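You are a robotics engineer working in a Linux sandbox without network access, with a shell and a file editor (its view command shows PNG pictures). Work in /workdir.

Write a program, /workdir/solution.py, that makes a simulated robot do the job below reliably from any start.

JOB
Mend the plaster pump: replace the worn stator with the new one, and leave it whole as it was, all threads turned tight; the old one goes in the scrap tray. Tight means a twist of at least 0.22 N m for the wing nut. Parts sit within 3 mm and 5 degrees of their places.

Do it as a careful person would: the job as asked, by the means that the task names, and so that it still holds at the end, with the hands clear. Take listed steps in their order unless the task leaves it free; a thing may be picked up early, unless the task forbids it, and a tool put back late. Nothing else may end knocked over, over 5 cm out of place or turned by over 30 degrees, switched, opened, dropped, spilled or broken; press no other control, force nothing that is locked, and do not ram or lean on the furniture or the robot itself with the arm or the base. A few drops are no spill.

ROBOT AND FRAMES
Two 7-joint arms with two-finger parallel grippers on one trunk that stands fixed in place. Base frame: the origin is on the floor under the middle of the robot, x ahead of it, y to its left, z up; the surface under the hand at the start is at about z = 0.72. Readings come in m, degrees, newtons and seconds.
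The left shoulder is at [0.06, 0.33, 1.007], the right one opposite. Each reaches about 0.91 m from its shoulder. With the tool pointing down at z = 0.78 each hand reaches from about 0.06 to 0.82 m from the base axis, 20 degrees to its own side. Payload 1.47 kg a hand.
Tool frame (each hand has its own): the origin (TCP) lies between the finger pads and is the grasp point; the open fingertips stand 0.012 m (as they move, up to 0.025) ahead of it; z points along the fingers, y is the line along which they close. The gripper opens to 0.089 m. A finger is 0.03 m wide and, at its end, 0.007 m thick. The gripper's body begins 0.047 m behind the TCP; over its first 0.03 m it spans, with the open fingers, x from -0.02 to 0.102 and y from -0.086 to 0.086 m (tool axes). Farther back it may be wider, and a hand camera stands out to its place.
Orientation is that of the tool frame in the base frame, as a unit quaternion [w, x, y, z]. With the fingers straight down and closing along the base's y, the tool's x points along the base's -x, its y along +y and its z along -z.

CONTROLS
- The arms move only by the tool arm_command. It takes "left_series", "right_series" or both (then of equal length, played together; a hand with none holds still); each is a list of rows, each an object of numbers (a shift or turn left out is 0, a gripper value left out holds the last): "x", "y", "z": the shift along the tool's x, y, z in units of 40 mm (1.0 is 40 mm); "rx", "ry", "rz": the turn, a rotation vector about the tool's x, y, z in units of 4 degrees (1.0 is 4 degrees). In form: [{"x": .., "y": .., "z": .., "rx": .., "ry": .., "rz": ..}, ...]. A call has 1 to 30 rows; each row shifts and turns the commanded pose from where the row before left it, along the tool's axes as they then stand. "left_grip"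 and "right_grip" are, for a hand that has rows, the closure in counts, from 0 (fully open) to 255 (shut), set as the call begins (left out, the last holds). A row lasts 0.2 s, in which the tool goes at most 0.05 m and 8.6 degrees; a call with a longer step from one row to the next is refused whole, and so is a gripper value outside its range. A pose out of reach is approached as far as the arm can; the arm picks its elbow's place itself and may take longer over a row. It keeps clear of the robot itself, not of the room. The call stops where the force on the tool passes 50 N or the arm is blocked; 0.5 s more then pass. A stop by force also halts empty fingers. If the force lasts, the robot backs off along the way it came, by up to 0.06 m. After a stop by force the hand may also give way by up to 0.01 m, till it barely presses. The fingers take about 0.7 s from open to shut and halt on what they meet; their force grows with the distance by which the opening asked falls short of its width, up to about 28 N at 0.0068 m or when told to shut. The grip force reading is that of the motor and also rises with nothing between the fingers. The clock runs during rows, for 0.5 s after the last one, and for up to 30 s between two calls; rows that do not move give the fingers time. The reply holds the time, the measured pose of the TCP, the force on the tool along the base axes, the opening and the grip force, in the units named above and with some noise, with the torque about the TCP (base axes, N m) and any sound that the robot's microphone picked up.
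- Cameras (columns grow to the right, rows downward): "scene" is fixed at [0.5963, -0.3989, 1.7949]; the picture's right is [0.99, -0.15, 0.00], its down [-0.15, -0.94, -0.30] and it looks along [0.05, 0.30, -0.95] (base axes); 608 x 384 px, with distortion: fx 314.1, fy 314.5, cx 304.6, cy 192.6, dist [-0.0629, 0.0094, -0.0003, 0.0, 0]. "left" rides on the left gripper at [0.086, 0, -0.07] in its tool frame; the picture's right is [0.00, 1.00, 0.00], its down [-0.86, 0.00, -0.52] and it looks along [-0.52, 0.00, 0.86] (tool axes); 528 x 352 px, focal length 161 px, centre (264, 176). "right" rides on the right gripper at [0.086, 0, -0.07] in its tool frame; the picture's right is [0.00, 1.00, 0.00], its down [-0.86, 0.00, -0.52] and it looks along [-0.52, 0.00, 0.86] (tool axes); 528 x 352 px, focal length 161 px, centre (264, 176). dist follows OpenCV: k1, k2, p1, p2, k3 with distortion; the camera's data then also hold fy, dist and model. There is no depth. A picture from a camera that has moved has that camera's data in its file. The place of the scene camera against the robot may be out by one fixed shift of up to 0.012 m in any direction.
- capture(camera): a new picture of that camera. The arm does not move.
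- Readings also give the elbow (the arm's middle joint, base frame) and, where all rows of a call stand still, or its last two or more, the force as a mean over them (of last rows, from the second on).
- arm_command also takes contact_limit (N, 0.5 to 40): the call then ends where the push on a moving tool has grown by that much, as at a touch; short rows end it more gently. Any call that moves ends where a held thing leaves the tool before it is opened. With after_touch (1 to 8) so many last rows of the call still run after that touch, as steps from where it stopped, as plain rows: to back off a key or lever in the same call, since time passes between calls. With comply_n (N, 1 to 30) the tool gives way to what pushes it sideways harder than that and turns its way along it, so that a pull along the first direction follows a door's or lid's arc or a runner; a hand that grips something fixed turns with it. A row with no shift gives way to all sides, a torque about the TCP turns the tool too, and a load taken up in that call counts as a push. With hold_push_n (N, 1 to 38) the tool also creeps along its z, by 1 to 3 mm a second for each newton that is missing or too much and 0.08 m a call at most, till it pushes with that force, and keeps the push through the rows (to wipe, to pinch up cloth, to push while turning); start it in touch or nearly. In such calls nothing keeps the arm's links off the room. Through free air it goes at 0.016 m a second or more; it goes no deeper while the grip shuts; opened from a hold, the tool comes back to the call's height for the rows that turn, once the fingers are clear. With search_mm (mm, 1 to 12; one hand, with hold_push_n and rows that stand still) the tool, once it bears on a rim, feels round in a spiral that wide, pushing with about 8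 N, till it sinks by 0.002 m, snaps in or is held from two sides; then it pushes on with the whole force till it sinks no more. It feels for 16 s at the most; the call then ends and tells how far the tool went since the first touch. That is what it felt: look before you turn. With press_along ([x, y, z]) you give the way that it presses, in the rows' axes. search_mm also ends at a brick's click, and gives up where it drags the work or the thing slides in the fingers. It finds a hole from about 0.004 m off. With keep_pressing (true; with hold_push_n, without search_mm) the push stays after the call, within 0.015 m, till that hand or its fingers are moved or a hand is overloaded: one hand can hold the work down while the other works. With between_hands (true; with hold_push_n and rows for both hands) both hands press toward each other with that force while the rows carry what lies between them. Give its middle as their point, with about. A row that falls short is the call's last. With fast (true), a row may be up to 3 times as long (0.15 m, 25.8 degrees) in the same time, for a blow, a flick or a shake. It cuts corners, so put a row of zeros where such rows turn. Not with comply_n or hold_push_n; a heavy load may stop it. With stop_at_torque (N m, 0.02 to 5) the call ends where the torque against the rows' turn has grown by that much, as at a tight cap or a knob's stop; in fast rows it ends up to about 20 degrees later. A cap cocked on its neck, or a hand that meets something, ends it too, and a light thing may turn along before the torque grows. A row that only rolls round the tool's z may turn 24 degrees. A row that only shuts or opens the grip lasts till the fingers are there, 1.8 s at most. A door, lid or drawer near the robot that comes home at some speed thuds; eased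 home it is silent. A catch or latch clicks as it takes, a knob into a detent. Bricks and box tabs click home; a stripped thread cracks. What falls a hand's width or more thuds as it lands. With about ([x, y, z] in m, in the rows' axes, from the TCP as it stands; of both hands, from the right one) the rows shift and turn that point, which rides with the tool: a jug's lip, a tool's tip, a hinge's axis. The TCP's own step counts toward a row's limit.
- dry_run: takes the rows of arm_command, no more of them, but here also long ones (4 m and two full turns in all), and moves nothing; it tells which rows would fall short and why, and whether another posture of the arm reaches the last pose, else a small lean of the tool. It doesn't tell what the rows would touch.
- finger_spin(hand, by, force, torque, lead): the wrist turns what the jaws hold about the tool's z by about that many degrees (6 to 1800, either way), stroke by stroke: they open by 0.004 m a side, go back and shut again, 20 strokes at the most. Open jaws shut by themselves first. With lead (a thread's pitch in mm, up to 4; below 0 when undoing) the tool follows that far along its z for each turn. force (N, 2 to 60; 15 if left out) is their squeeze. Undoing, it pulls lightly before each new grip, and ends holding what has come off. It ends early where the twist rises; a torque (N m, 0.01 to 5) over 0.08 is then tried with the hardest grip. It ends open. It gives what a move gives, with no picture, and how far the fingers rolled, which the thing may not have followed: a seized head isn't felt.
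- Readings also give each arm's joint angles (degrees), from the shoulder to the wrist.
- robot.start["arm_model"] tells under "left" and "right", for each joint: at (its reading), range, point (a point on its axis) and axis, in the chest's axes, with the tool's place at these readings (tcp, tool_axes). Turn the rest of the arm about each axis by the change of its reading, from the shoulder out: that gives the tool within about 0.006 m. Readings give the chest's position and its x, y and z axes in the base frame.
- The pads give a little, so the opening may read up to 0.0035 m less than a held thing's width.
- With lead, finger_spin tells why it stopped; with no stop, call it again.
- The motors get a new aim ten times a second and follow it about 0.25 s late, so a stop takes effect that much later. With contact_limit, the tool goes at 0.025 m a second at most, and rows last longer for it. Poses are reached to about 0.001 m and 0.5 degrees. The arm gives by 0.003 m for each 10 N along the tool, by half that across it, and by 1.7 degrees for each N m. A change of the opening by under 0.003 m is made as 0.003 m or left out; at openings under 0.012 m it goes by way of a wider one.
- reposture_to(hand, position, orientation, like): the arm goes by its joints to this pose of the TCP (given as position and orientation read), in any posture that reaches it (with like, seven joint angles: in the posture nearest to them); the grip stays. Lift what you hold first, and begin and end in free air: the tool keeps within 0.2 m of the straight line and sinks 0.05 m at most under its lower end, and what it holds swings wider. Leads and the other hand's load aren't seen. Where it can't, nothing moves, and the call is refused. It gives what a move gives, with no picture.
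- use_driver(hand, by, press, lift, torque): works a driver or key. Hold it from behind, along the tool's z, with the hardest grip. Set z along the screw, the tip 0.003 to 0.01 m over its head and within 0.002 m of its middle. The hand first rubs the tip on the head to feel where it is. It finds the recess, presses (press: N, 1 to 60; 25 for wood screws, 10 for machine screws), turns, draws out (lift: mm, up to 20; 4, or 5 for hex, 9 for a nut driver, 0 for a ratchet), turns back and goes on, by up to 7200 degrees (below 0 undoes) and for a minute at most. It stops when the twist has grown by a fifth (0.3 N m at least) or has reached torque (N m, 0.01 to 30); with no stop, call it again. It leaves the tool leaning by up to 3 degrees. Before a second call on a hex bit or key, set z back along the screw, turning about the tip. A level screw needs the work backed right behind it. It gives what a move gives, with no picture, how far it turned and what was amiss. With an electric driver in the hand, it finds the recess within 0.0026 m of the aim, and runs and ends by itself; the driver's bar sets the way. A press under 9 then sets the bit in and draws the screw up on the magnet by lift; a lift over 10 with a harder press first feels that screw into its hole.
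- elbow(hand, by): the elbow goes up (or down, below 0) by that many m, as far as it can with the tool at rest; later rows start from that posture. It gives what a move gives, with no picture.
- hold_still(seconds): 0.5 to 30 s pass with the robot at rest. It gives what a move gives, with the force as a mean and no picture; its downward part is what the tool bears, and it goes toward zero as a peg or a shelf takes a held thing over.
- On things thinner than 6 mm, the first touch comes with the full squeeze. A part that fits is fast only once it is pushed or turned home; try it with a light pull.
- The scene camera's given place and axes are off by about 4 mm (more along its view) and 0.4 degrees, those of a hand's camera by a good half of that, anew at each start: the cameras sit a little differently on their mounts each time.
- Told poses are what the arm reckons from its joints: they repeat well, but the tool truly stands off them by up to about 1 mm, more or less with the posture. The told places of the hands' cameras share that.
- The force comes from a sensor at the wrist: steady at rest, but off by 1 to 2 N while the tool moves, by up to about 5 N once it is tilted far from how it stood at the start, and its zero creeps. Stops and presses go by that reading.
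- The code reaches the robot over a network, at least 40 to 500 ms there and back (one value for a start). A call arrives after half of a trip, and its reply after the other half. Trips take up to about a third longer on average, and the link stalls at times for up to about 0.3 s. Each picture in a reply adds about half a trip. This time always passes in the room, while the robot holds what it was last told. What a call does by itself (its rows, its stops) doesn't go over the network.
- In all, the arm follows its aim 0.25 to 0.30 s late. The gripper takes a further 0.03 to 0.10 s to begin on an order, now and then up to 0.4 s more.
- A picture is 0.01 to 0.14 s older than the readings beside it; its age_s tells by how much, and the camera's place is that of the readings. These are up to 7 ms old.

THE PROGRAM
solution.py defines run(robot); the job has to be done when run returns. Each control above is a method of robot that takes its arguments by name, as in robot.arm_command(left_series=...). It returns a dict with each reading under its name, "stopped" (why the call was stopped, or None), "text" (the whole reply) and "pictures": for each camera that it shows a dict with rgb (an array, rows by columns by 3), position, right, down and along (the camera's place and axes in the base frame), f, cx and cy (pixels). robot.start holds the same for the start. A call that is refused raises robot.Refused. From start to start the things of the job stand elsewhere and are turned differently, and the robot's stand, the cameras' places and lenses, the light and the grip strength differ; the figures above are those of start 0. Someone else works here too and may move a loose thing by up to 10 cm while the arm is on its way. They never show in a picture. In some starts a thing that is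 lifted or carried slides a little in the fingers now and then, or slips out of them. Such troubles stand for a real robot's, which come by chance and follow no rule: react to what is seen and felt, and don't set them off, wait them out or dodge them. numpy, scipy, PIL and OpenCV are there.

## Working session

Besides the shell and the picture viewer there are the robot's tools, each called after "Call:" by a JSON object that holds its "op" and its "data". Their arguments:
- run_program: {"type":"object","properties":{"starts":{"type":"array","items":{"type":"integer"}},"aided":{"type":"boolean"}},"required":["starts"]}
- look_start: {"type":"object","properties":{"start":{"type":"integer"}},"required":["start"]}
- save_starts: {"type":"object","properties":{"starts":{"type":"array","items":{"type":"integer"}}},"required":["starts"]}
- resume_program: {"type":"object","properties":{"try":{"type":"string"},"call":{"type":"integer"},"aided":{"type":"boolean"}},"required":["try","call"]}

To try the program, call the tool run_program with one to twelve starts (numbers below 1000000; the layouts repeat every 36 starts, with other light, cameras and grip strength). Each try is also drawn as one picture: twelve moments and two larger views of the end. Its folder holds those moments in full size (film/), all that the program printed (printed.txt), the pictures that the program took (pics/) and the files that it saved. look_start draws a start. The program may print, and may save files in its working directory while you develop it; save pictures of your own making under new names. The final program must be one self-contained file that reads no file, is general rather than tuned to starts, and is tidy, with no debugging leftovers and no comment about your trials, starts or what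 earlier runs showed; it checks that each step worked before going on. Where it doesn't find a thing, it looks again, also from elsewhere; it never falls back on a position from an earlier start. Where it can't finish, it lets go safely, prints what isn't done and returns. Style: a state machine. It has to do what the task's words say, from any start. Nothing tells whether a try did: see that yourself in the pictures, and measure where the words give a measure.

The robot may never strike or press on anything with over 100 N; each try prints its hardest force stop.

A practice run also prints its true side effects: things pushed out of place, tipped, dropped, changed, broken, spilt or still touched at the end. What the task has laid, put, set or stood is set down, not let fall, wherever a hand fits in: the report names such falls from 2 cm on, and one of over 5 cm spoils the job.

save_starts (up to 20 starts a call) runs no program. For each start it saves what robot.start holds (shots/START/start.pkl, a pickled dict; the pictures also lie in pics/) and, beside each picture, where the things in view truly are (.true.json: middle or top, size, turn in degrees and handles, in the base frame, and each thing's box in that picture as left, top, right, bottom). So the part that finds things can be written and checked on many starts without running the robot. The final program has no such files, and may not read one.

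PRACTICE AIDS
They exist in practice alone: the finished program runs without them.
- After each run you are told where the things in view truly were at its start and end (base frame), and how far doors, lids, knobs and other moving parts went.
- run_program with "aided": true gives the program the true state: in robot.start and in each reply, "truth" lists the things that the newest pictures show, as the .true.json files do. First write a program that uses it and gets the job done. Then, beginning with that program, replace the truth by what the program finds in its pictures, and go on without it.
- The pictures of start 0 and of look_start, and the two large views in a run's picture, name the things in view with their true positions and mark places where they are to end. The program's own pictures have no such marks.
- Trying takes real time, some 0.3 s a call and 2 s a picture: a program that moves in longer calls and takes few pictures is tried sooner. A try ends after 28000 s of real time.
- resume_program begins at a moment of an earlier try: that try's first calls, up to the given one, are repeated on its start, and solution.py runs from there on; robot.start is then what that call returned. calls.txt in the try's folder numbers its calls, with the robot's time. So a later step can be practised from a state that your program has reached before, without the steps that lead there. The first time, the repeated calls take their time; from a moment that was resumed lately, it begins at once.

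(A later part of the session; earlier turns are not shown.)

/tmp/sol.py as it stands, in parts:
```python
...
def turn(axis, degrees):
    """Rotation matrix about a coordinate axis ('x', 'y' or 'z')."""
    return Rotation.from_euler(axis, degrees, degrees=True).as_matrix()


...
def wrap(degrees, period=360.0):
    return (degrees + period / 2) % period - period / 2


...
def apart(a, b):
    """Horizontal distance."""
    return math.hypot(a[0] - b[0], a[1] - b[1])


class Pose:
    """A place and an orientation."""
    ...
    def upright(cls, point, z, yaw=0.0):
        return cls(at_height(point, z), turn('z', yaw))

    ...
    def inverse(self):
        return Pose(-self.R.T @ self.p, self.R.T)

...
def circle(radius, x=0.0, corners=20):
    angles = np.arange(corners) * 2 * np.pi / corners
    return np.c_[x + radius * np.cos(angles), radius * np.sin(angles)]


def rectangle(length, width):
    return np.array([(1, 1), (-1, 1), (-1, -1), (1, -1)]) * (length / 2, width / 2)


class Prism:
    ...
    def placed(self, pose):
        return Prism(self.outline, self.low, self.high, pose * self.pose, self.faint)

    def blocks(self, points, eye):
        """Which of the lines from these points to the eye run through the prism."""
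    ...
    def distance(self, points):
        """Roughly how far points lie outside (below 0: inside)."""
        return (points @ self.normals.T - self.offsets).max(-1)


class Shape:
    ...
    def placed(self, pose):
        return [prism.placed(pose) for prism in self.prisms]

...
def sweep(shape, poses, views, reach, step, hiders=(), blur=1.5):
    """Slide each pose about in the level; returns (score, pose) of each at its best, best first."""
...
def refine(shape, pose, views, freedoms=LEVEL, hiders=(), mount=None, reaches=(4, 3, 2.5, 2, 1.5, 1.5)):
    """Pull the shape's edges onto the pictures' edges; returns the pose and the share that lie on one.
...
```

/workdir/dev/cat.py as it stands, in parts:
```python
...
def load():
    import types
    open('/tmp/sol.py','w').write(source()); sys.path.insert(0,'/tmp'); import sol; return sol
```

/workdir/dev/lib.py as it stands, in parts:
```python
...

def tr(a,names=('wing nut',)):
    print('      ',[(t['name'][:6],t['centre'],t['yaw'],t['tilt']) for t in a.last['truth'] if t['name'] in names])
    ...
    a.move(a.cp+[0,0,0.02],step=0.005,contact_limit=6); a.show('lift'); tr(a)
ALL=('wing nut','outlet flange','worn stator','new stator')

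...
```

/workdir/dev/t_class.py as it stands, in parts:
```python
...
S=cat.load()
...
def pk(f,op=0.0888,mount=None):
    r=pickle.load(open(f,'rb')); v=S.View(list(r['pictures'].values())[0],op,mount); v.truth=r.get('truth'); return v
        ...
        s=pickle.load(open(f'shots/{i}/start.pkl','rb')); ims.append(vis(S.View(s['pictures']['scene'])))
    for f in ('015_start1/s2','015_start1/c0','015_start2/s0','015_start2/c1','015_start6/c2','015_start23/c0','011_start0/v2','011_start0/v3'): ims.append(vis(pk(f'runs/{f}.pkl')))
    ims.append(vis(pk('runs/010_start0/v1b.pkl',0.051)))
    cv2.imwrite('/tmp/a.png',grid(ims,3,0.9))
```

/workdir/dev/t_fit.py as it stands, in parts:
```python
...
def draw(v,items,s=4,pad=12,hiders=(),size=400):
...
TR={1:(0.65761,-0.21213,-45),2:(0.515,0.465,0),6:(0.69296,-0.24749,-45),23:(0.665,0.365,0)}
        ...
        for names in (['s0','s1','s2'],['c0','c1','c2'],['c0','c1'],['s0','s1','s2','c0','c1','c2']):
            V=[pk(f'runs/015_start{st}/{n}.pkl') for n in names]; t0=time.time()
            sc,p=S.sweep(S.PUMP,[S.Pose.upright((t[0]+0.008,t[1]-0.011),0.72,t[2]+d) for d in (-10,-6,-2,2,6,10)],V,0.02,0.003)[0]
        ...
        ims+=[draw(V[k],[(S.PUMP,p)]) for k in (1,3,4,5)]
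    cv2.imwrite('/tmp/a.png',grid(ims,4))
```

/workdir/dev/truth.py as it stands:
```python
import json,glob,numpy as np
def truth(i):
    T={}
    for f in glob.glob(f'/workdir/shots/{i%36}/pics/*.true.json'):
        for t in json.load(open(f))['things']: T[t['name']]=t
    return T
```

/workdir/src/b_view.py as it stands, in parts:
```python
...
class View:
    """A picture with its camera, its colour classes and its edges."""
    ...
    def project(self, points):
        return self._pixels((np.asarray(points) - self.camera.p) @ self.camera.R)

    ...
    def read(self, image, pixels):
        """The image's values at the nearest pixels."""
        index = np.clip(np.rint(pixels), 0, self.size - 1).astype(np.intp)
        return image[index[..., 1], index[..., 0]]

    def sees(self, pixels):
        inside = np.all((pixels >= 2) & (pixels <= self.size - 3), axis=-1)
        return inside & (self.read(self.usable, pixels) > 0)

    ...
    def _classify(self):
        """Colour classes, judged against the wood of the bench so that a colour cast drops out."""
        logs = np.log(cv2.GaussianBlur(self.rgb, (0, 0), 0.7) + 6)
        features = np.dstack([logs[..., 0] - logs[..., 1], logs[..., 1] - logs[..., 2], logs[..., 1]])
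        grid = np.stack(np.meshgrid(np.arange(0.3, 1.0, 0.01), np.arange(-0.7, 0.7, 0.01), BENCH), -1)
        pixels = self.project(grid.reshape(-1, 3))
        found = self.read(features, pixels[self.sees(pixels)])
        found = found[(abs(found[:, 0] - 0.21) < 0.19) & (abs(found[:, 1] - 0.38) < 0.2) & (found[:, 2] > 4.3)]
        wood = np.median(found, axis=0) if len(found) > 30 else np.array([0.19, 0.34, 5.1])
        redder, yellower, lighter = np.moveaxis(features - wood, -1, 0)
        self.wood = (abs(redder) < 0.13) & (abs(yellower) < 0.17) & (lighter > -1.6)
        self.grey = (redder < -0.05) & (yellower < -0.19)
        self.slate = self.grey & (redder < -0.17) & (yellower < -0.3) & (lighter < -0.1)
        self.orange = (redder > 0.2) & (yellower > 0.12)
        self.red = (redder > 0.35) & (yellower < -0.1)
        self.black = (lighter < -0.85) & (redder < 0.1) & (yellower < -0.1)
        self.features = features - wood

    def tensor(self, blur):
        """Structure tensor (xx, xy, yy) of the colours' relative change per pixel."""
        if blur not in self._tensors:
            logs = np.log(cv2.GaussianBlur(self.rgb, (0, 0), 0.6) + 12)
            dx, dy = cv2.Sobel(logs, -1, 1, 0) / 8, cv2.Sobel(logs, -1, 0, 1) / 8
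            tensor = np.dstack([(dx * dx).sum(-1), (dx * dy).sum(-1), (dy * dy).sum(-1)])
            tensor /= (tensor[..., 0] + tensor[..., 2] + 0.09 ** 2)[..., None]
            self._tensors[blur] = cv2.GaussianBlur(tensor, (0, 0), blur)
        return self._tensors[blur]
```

```bash
cd /workdir; python3 - <<'E'
s=open('src/b_view.py').read()
a=s.index("        self.wood = "); b=s.index("    def tensor")
s=s[:a]+"""        warmer = redder + yellower
        self.wood = (warmer > -0.17) & (abs(redder) < 0.13) & (yellower < 0.17) & (lighter > -1.6)
        self.grey = warmer < -0.22
        self.slate = (warmer < -0.4) & (lighter < -0.15)
        self.black = (warmer < 0.0) & (lighter < -0.7)
        self.orange = (redder > 0.2) & (yellower > 0.12)
        self.red = (redder > 0.3) & (yellower < 0.1)
        self.brass = (yellower > 0.12) & (redder < 0.25)
        self.features = features - wood

"""+s[b:]
open('src/b_view.py','w').write(s)
E
cat > src/d_find.py <<'E'
# ---------------------------------------------------------------- finding things

class Grid:
    """A square of level cells about a point, for laying pictures over each other."""

    def __init__(self, centre, reach, cell=0.004):
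        self.cell = cell
        line = np.arange(-round(reach / cell), round(reach / cell) + 1) * cell
        self.xy = np.stack(np.meshgrid(centre[0] + line, centre[1] + line, indexing='ij'), -1)

    def layers(self, views, colour, z):
        """For each view, which cells at height z show this colour class, and which it sees at all."""
        points = np.dstack([self.xy, np.full(self.xy.shape[:2], z)])
        pixels = [view.project(points) for view in views]
        seen = np.array([view.sees(p) for view, p in zip(views, pixels)])
        return np.array([view.read(getattr(view, colour), p) for view, p in zip(views, pixels)]) & seen, seen

    def share(self, views, colour, z):
        shows, seen = self.layers(views, colour, z)
        return (shows.sum(0) / (seen.sum(0) + 0.2)).astype(np.float32)

    def mean(self, image, outline, hole=None, yaw=0.0):
        """The image's mean within an outline (less a hole) set down on each cell."""
        half = int(np.linalg.norm(outline, axis=1).max() / self.cell) + 1
        kernel = np.zeros((2 * half + 1,) * 2, np.float32)
        for polygon, value in ((outline, 1), (hole, 0)):
            if polygon is not None:
                cells = polygon @ turn('z', yaw)[:2, :2].T / self.cell + half
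                cv2.fillConvexPoly(kernel, np.rint(cells[:, ::-1]).astype(np.int32), value)
        return cv2.filter2D(image, -1, kernel / kernel.sum(), borderType=cv2.BORDER_CONSTANT)

    def peaks(self, score, count, floor, spacing):
        """Up to `count` (score, cell index) of the best places that lie apart."""
        score, found = score.copy(), []
        while len(found) < count and score.max() > floor:
            index = np.unravel_index(score.argmax(), score.shape)
            found.append((float(score[index]), index))
            score[np.linalg.norm(self.xy - self.xy[index], axis=-1) < spacing] = -np.inf
        return found

    def index(self, points):
        cells = np.rint((np.asarray(points)[..., :2] - self.xy[0, 0]) / self.cell).astype(int)
        cells = np.clip(cells, 0, len(self.xy) - 1)
        return cells[..., 0], cells[..., 1]


def pump_candidates(views):
    """Rough poses of the pump, likeliest first: a grey plate over a slate one, with bench all round."""
    grid = Grid((0.6, 0.0), 0.75, 0.006)
    base, plate = rectangle(0.19, 0.11), rectangle(0.146, PLATE_WIDTH)
    low = grid.share(views, 'grey', BENCH + 0.008) + grid.share(views, 'slate', BENCH + 0.008)
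    high = grid.share(views, 'grey', NUT_SEAT)
    bare = grid.layers(views, 'wood', BENCH)[0].any(0).astype(np.float32)
    yaws = np.arange(-90, 90, 7.5)
    scores = np.array([(grid.mean(low, base, yaw=yaw) + grid.mean(high, plate, yaw=yaw))
                       * grid.mean(bare, rectangle(0.25, 0.17), base, yaw) ** 2 for yaw in yaws])
    scores *= abs(grid.xy[..., 0] - 0.6) < 0.35
    return [Pose.upright(grid.xy[index], BENCH, yaws[scores[:, index[0], index[1]].argmax()])
            for _, index in grid.peaks(scores.max(0), 3, 0.4, 0.1)]


def fit_pump(views, guess, mount):
    """The pump's pose from hand pictures at several headings, or None; fits the camera's seat too."""
    poses = [Pose.upright(guess.p, BENCH, guess.yaw + change) for change in range(-24, 25, 3)]
    pose = sweep(PUMP, poses, views, 0.036, 0.004, blur=2.0)[0][1]
    pose, matched = refine(PUMP, pose, views, mount=mount, reaches=(7, 6, 5, 4, 3, 2.5, 2, 1.5, 1.5))
    return pose if matched > 0.7 else None


def find_tray(views, near, reach):
    grid = Grid(near, reach + 0.12)
    red = grid.share(views, 'red', BENCH + 0.025)
    outline, yaws = rectangle(0.15, 0.16), np.arange(0, 180, 6)
    scores = np.array([grid.mean(red, outline, yaw=yaw) - 0.5 * grid.mean(red, outline * 1.3, outline, yaw)
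                       for yaw in yaws])
    for _, index in grid.peaks(scores.max(0), 1, 0.4, 0.1):
        return Pose.upright(grid.xy[index], BENCH, yaws[scores[:, index[0], index[1]].argmax()])
    return None


E
cat > dev/t_coarse.py <<'E'
from t_fit import *
from truth import truth
for i in range(36):
    s=pickle.load(open(f'shots/{i}/start.pkl','rb')); T=truth(i); f=T['outlet flange']; t0=time.time()
    V=[S.View(p,None if k=='scene' else 0.0888) for k,p in s['pictures'].items()]
    out=[]
    for W in (V,V[:1],V[1:]):
        C=S.pump_candidates(W); out.append([(round(S.apart(c.p,f['centre'])*1e3),round(S.wrap(c.yaw-f['yaw'],180))) for c in C])
    tr=S.find_tray(V,f['centre'],0.35)
    print(i,out,tr and round(S.apart(tr.p,T['worm scrap']['top'])*1e3),'%.1f'%(time.time()-t0))
E
python3 dev/t_coarse.py
```

```text
0 [[(4, 0), (520, -8), (342, 75)], [(9, 0), (263, -90), (106, 0)], [(4, 0), (157, 0), (154, 0)]] 3 1.2
1 [[(3, 0), (857, 68), (832, 15)], [(11, 0), (820, 0), (261, -90)], [(4, 0), (532, 0), (372, -68)]] 2 1.3
2 [[(3, 0), (103, 0), (101, -30)], [(3, 0), (256, -8), (100, 75)], [(8, 0), (109, 0), (93, -45)]] 2 1.3
3 [[(10, 0), (254, -90), (441, 0)], [(9, 0), (520, 38), (211, 0)], [(14, 0), (249, -90), (89, -30)]] 3 1.3
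4 [[(4, 8), (786, 82), (728, -22)], [(9, 0), (269, 68), (111, -60)], [(9, 0), (237, 0), (183, 0)]] 4 1.3
5 [[(4, 0), (829, 75), (596, 0)], [(4, 0), (590, 0), (246, -22)], [(4, 0), (356, -90), (409, 82)]] 7 1.3
6 [[(8, 0), (885, 68), (669, -22)], [(8, 0), (297, 0), (273, 45)], [(3, 0), (341, -82), (253, -22)]] 5 1.3
7 [[(4, 0), (502, 30), (307, -75)], [(5, 0), (286, -90), (238, 8)], [(4, 0), (307, -75), (153, 45)]] 6 1.3
8 [[(7, 0), (107, -22), (239, 0)], [(10, 0), (355, -75), (239, 0)], [(1, 0), (101, -22), (248, 38)]] 5 1.3
9 [[(4, 0), (323, -68), (101, 60)], [(20, -52), (604, 0), (261, -22)], [(4, 0), (167, 0), (326, -75)]] 3 1.3
10 [[(4, 0), (732, -90), (236, -75)], [(8, 0), (107, -60), (259, -90)], [(13, 0), (834, -90), (493, 0)]] 4 1.3
11 [[(4, 0), (313, -90), (106, 15)], [(4, 0), (280, -82), (386, 68)], [(313, -90), (4, 0), (401, -90)]] 2 1.3
12 [[(9, 0), (581, -8), (413, -15)], [(9, -8), (567, -45), (248, 52)], [(14, 0), (264, -45), (418, -22)]] 6 1.3
13 [[(12, 0), (520, 22), (497, 30)], [(17, 0), (358, -90), (411, 60)], [(9, 0), (225, 0), (160, 0)]] 3 1.3
14 [[(5, 0), (233, -90), (107, 38)], [(1, 15), (258, -90), (202, 8)], [(41, -75), (233, -90), (179, -8)]] 1 1.2
15 [[(5, 0), (107, -8), (314, -75)], [(7, 8), (101, 8), (276, -60)], [(5, 0), (305, -82), (105, -38)]] 5 1.2
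16 [[(10, 0), (455, 0), (324, 0)], [(4, 0), (570, 0), (242, 68)], [(11, 0), (455, 0), (334, 0)]] 6 1.2
17 [[(8, 0), (502, 0), (400, -8)], [(4, 0), (285, 60), (256, -90)], [(9, 0), (477, 0), (836, -75)]] 4 1.2
18 [[(3, 0), (105, -8), (393, -90)], [(6, 0), (242, 82), (101, -60)], [(3, 0), (99, -38), (105, 0)]] 6 1.2
19 [[(5, 0), (653, -8), (477, 0)], [(9, 0), (349, -90), (97, 0)], [(4, 0), (250, 0), (197, 0)]] 9 1.2
20 [[(4, 0), (348, -90), (257, -90)], [(9, 0), (291, 68), (259, -90)], [(348, -90), (5, 0), (257, -68)]] 1 1.2
21 [[(3, 0), (97, -30), (381, -45)], [(8, 0), (512, -75), (352, 82)], [(3, 0), (103, -30), (365, -45)]] 2 1.2
22 [[(8, 0), (201, 8), (109, 0)], [(13, 0), (95, 60), (110, -90)], [(8, 0), (201, 8), (109, 0)]] 1 1.2
23 [[(5, 0), (413, -90), (357, -90)], [(9, -8), (265, 82), (95, -68)], [(9, 0), (352, -90), (414, -90)]] 4 1.2
24 [[(3, 0), (103, 0), (212, -60)], [(14, 0), (91, -15), (326, -90)], [(3, 0), (103, 0), (177, -8)]] 4 1.2
25 [[(4, 0), (99, 22), (520, 0)], [(10, 0), (102, 45), (319, -8)], [(9, 0), (92, 38), (109, -30)]] 4 1.2
26 [[(3, 0), (99, 68), (282, 0)], [(19, -15), (441, -90), (319, -90)], [(9, 0), (388, -82), (94, 60)]] 5 1.2
27 [[(1, 0), (101, 0), (255, 0)], [(10, 0), (245, 75), (252, -90)], [(1, 0), (101, 0), (291, -8)]] 5 1.2
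28 [[(9, 0), (182, -15), (267, -15)], [(27, -22), (256, -8), (175, -15)], [(12, 0), (566, 0), (220, -15)]] 4 1.2
29 [[(4, 0), (542, 0), (320, -68)], [(12, 0), (102, 0), (253, -68)], [(4, 0), (173, 0), (537, 0)]] 8 1.2
30 [[(5, 0), (373, -90), (426, -8)], [(10, 0), (93, 0), (608, -60)], [(9, 0), (373, -90), (206, 45)]] 2 1.2
31 [[(10, 0), (372, -82), (111, 0)], [(10, 0), (370, 68), (302, -90)], [(9, 0), (117, 0), (374, -90)]] 1 1.2
32 [[(3, 0), (105, 0), (245, -68)], [(8, 0), (105, 60), (252, 0)], [(3, 0), (231, -60), (100, 52)]] 1 1.2
33 [[(9, 0), (103, 82), (479, 68)], [(9, 0), (324, -90), (248, 68)], [(9, 0), (476, 0), (109, -90)]] 7 1.2
34 [[(3, 0), (507, 0), (373, -75)], [(3, 0), (295, 68), (102, 0)], [(4, 0), (507, 0), (371, 75)]] 4 1.2
35 [[(4, 0), (809, 45), (103, -22)], [(16, -8), (328, 75), (165, 15)], [(9, 0), (285, -68), (93, -45)]] 5 1.2
```

```bash
cd /workdir; cat > src/e_parts.py <<'E'
def resting(shape, rotation):
    """The shape, so turned, lying on the plane z = 0 with its middle over the origin."""
    corners = shape.corners @ rotation.T
    middle = rotation @ (shape.corners.max(0) + shape.corners.min(0)) / 2
    return Pose((-middle[0], -middle[1], -corners[:, 2].min()), rotation)


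def patches(colour, outline, heights, normal=None):
    """Points on a face (or, without a normal, on a round wall) that should show this colour."""
    points = np.array([(x, y, z) for x, y in outline for z in heights])
    return colour, points, points * (1, 1, 0) if normal is None else np.tile(normal, (len(points), 1))


class Kind:
    """What a loose part looks like and the ways it can lie: (rotation, yaw period) each."""

    def __init__(self, shape, colours, girth, rests, paint, least):
        self.shape, self.colours, self.girth, self.paint, self.least = shape, colours, girth, paint, least
        self.rests = [(resting(shape, rotation), period) for rotation, period in rests]
        self.middle = (shape.corners.max(0) + shape.corners.min(0)) / 2

    def painted(self, pose, views, hiders):
        """The smallest share, over its colours, of the visible patches that show that colour."""
        shares = [1.0]
        for colour, points, normals in self.paint:
            hits = []
            for view in views:
                eye = pose.inverse()(view.camera.p)
                sight = eye - points
                facing = (sight * normals).sum(1) / np.linalg.norm(sight, axis=1) / np.linalg.norm(normals, axis=1)
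                keep = (facing > 0.25) & view.sees(view.project(pose(points)))
                for prism in self.shape.prisms:
                    keep &= ~prism.blocks(points, eye)
                for prism in hiders:
                    keep &= ~prism.blocks(pose(points), view.camera.p)
                hits += list(view.read(getattr(view, colour), view.project(pose(points[keep]))))
            if len(hits) > 3:
                shares.append(np.mean(hits))
        return min(shares)

    def settle(self, poses, views, reach, hiders):
        """The best (quality, pose) near these poses, or None if none is good enough."""
        step = min(0.003, self.girth / 6)
        fits = []
        for score, pose in sweep(self.shape, poses, views, reach, step, hiders)[:3]:
            pose, matched = refine(self.shape, pose, views, hiders=hiders, reaches=(3, 2.5, 2, 1.5))
            score = sweep(self.shape, [pose], views, 0, step, hiders, blur=0.7)[0][0]
            if matched > self.least[0] and score > self.least[1] and self.painted(pose, views, hiders) > 0.55:
                fits.append((matched * score, pose))
        return max(fits, key=lambda fit: fit[0], default=None)

    def confirm(self, views, expected, hiders=()):
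        """The part's exact pose if it lies about as expected, else None."""
        middle = expected(self.middle)
        poses = [Pose(middle, turn('z', yaw)) * Pose(-middle) * expected for yaw in (0, -8, 8)]
        fit = self.settle(poses, views, 0.012, hiders)
        return fit and fit[1]

    def search(self, views, near, reach, hiders=()):
        """Look for the part on the bench, however it lies; its pose or None."""
        grid = Grid(near, reach, min(0.004, self.girth / 4))
        height = BENCH + min(self.middle[2], 0.035)
        shows = sum(weight * grid.share(views, colour, height) for colour, weight in self.colours.items())
        evidence = (grid.mean(shows, circle(self.girth))
                    - 0.7 * grid.mean(shows, circle(4.5 * self.girth), circle(3 * self.girth)))
        for prism in hiders:
            evidence[prism.distance(np.dstack([grid.xy, np.full(evidence.shape, prism.corners[:, 2].mean())])) < 0] = 0
        fits = []
        for _, index in grid.peaks(evidence, 6, 0.08, 2 * self.girth):
            poses = [Pose.upright(grid.xy[index], BENCH, yaw) * rest
                     for rest, period in self.rests for yaw in np.arange(0, period, 12)]
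            fits.append(self.settle(poses, views, 1.1 * self.girth, hiders))
        best = max(filter(None, fits), key=lambda fit: fit[0], default=None)
        return best and best[1]


STATOR_RESTS = [(np.eye(3), 1), (turn('y', 90), 180)]
STATOR_ENDS = [patches('black', circle(0.016, corners=8), [STATOR_H], UP),
               patches('black', circle(0.016, corners=8), [0], -UP)]
NEW_STATOR = Kind(STATOR, {'orange': 1.0, 'black': 0.4}, 0.022, STATOR_RESTS,
                  STATOR_ENDS + [patches('orange', circle(STATOR_R, corners=12), (0.02, 0.05, 0.08))], (0.6, 0.2))
WORN_STATOR = Kind(STATOR, {'grey': 1.0, 'black': 1.0}, 0.022, STATOR_RESTS, STATOR_ENDS, (0.6, 0.2))
OUTLET_FLANGE = Kind(FLANGE, {'grey': 1.0}, 0.028, [(np.eye(3), 180)],
                     [patches('grey', np.r_[rectangle(0.13, 0.045), rectangle(0.07, 0.045)], [PLATE_TOP], UP)],
                     (0.6, 0.2))
WING_NUT = Kind(NUT, {'brass': 1.0}, 0.009, [(np.eye(3), 180), (turn('x', 121), 360)], [], (0.55, 0.15))


E
cat > dev/t_parts.py <<'E'
from t_fit import *
from truth import truth
ims=[]
def rep(tag,kind,V,tr,near,reach,hid=()):
    t0=time.time(); p=kind.search(V,near,reach,hid); t=time.time()-t0
    if p is None: print(tag,'none','%.1fs'%t); return
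    _,m=S.refine(kind.shape,p,V,hiders=hid,reaches=(1.5,)); sc=S.sweep(kind.shape,[p],V,0,1,hid,blur=0.7)[0][0]
    c=p(kind.middle); tr=min(tr,key=lambda x:S.apart(x['centre'],c))
    print(tag,np.round((c-tr['centre'])*1e3,1),'yaw %.1f lean %.0f'%(S.wrap(p.yaw-tr['yaw'],180),p.lean),'m %.2f sc %.2f paint %.2f'%(m,sc,kind.painted(p,V,hid)),'%.1fs'%t)
    ims.append(draw(V[0],[(kind.shape,p)],hiders=hid,size=260))
for st,t in TR.items():
    V=[pk(f'runs/015_start{st}/{n}.pkl') for n in ['s1','s2','s0','c0','c1','c2']]; m=np.zeros(6); P=S.fit_pump(V,S.Pose.upright(t,0.72,t[2]),m)
    for W in (V,V[:3],V[:1],V[1:2]): rep(f'{st} new {len(W)}',S.NEW_STATOR,W,[truth(st)['new stator']],P.p,0.35,S.PUMP.placed(P))
m=np.array([-1.1e-3,2.3e-3,-3.8e-3,*np.radians([-0.26,-0.34,-0.09])]); P=S.Pose.upright((0.6576,-0.1422),0.72,-45); H=S.PUMP.placed(P)
for f,op in (('010_start0/v0b',.051),('010_start0/v1b',.051),('010_start0/v1a',.051),('010_start0/v2',.089),('011_start0/v2',.089),('011_start0/v3',.089),('012_start0/v1',.089),('012_start0/v5',.051),('009_start0/v2',.051),('003_start0/v1',.089)):
    v=pk(f'runs/{f}.pkl',op,m); N=[x for x in v.truth if x['name']=='wing nut']
    rep(f+' nut',S.WING_NUT,[v],N,P((0,-0.15,0)),0.15,H)
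    F=[x for x in v.truth if x['name']=='outlet flange']
    if f[:3] in('011','012','003') and F: rep(f+' flange',S.OUTLET_FLANGE,[v],F,P((0,-0.15,0)),0.25,H)
cv2.imwrite('/tmp/a.png',grid(ims,6))
E
python3 dev/t_parts.py
```

```text
1 new 6 [1.4 1.  0. ] yaw 32.8 lean 0 m 0.93 sc 0.77 paint 0.78 3.0s
1 new 3 [1.5 1.3 0. ] yaw 28.5 lean 0 m 0.89 sc 0.75 paint 0.64 1.4s
1 new 1 [1.9 2.4 0. ] yaw 25.3 lean 0 m 0.89 sc 0.75 paint 0.83 0.6s
1 new 1 [  85. -352.  -25.] yaw 85.9 lean 90 m 0.79 sc 0.51 paint 0.67 0.7s
2 new 6 [-0.1 -1.7  0. ] yaw 54.0 lean 0 m 0.87 sc 0.73 paint 0.96 2.9s
2 new 3 [-0.2 -1.7  0. ] yaw 55.1 lean 0 m 0.84 sc 0.73 paint 0.96 1.5s
2 new 1 [-0.1 -1.7  0. ] yaw 56.4 lean 0 m 0.89 sc 0.64 paint 1.00 0.6s
2 new 1 [ 0.1 -2.2  0. ] yaw 48.9 lean 0 m 0.82 sc 0.77 paint 0.88 0.6s
6 new 6 [0.1 1.7 0. ] yaw 20.4 lean 0 m 0.82 sc 0.75 paint 0.77 2.9s
6 new 3 [ 167.5 -343.4  -25. ] yaw 81.5 lean 90 m 0.63 sc 0.48 paint 0.67 1.3s
6 new 1 [ 11.4  10.1 -25. ] yaw 55.2 lean 90 m 0.87 sc 0.68 paint 0.67 0.6s
6 new 1 [0.7 2.  0. ] yaw 24.0 lean 0 m 0.76 sc 0.75 paint 0.88 0.6s
23 new 6 [-0.2 -2.   0. ] yaw -52.3 lean 0 m 0.93 sc 0.73 paint 1.00 2.8s
23 new 3 [-0.  -2.1  0. ] yaw -55.4 lean 0 m 0.89 sc 0.71 paint 1.00 1.4s
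23 new 1 [ 0.1 -1.8  0. ] yaw -47.2 lean 0 m 1.00 sc 0.65 paint 1.00 0.6s
23 new 1 [ 0.2 -2.5  0. ] yaw -53.7 lean 0 m 0.85 sc 0.75 paint 1.00 0.6s
010_start0/v0b nut [ 0.8 -2.2  0.5] yaw -0.5 lean 0 m 0.90 sc 0.44 paint 1.00 1.2s
010_start0/v1b nut [ 0.7 -1.5  0.5] yaw -0.3 lean 0 m 0.95 sc 0.45 paint 1.00 1.3s
010_start0/v1a nut [ 0.3 -1.4  0.5] yaw -0.3 lean 0 m 0.89 sc 0.47 paint 1.00 1.3s
010_start0/v2 nut [ 0.5 -2.4  0.5] yaw -0.4 lean 0 m 0.91 sc 0.40 paint 1.00 0.8s
011_start0/v2 nut [ 1.2 -1.2  0.5] yaw -1.0 lean 0 m 0.90 sc 0.54 paint 1.00 1.3s
011_start0/v2 flange [-0.1 -0.9  0. ] yaw -0.0 lean 0 m 0.78 sc 0.67 paint 1.00 0.8s
011_start0/v3 nut [ 0.5 -2.4  0.5] yaw 0.3 lean 0 m 0.93 sc 0.41 paint 1.00 1.1s
011_start0/v3 flange [-0.1 -2.1  0. ] yaw -0.1 lean 0 m 0.95 sc 0.68 paint 1.00 0.8s
012_start0/v1 nut [ 0.1 -1.9  0.5] yaw 1.7 lean 0 m 0.96 sc 0.37 paint 1.00 0.9s
012_start0/v1 flange [-0.1 -1.9  0. ] yaw -0.1 lean 0 m 0.86 sc 0.69 paint 1.00 0.8s
012_start0/v5 nut [ 0.5 -1.6  0.5] yaw -0.5 lean 0 m 0.96 sc 0.48 paint 1.00 1.1s
012_start0/v5 flange none 0.7s
009_start0/v2 nut [-0.5 -0.6 -0. ] yaw -1.7 lean 59 m 0.81 sc 0.32 paint 1.00 0.6s
003_start0/v1 nut none 0.0s
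003_start0/v1 flange [ -32.1   54.5 -122. ] yaw 89.8 lean 0 m 0.66 sc 0.40 paint 1.00 0.6s
```

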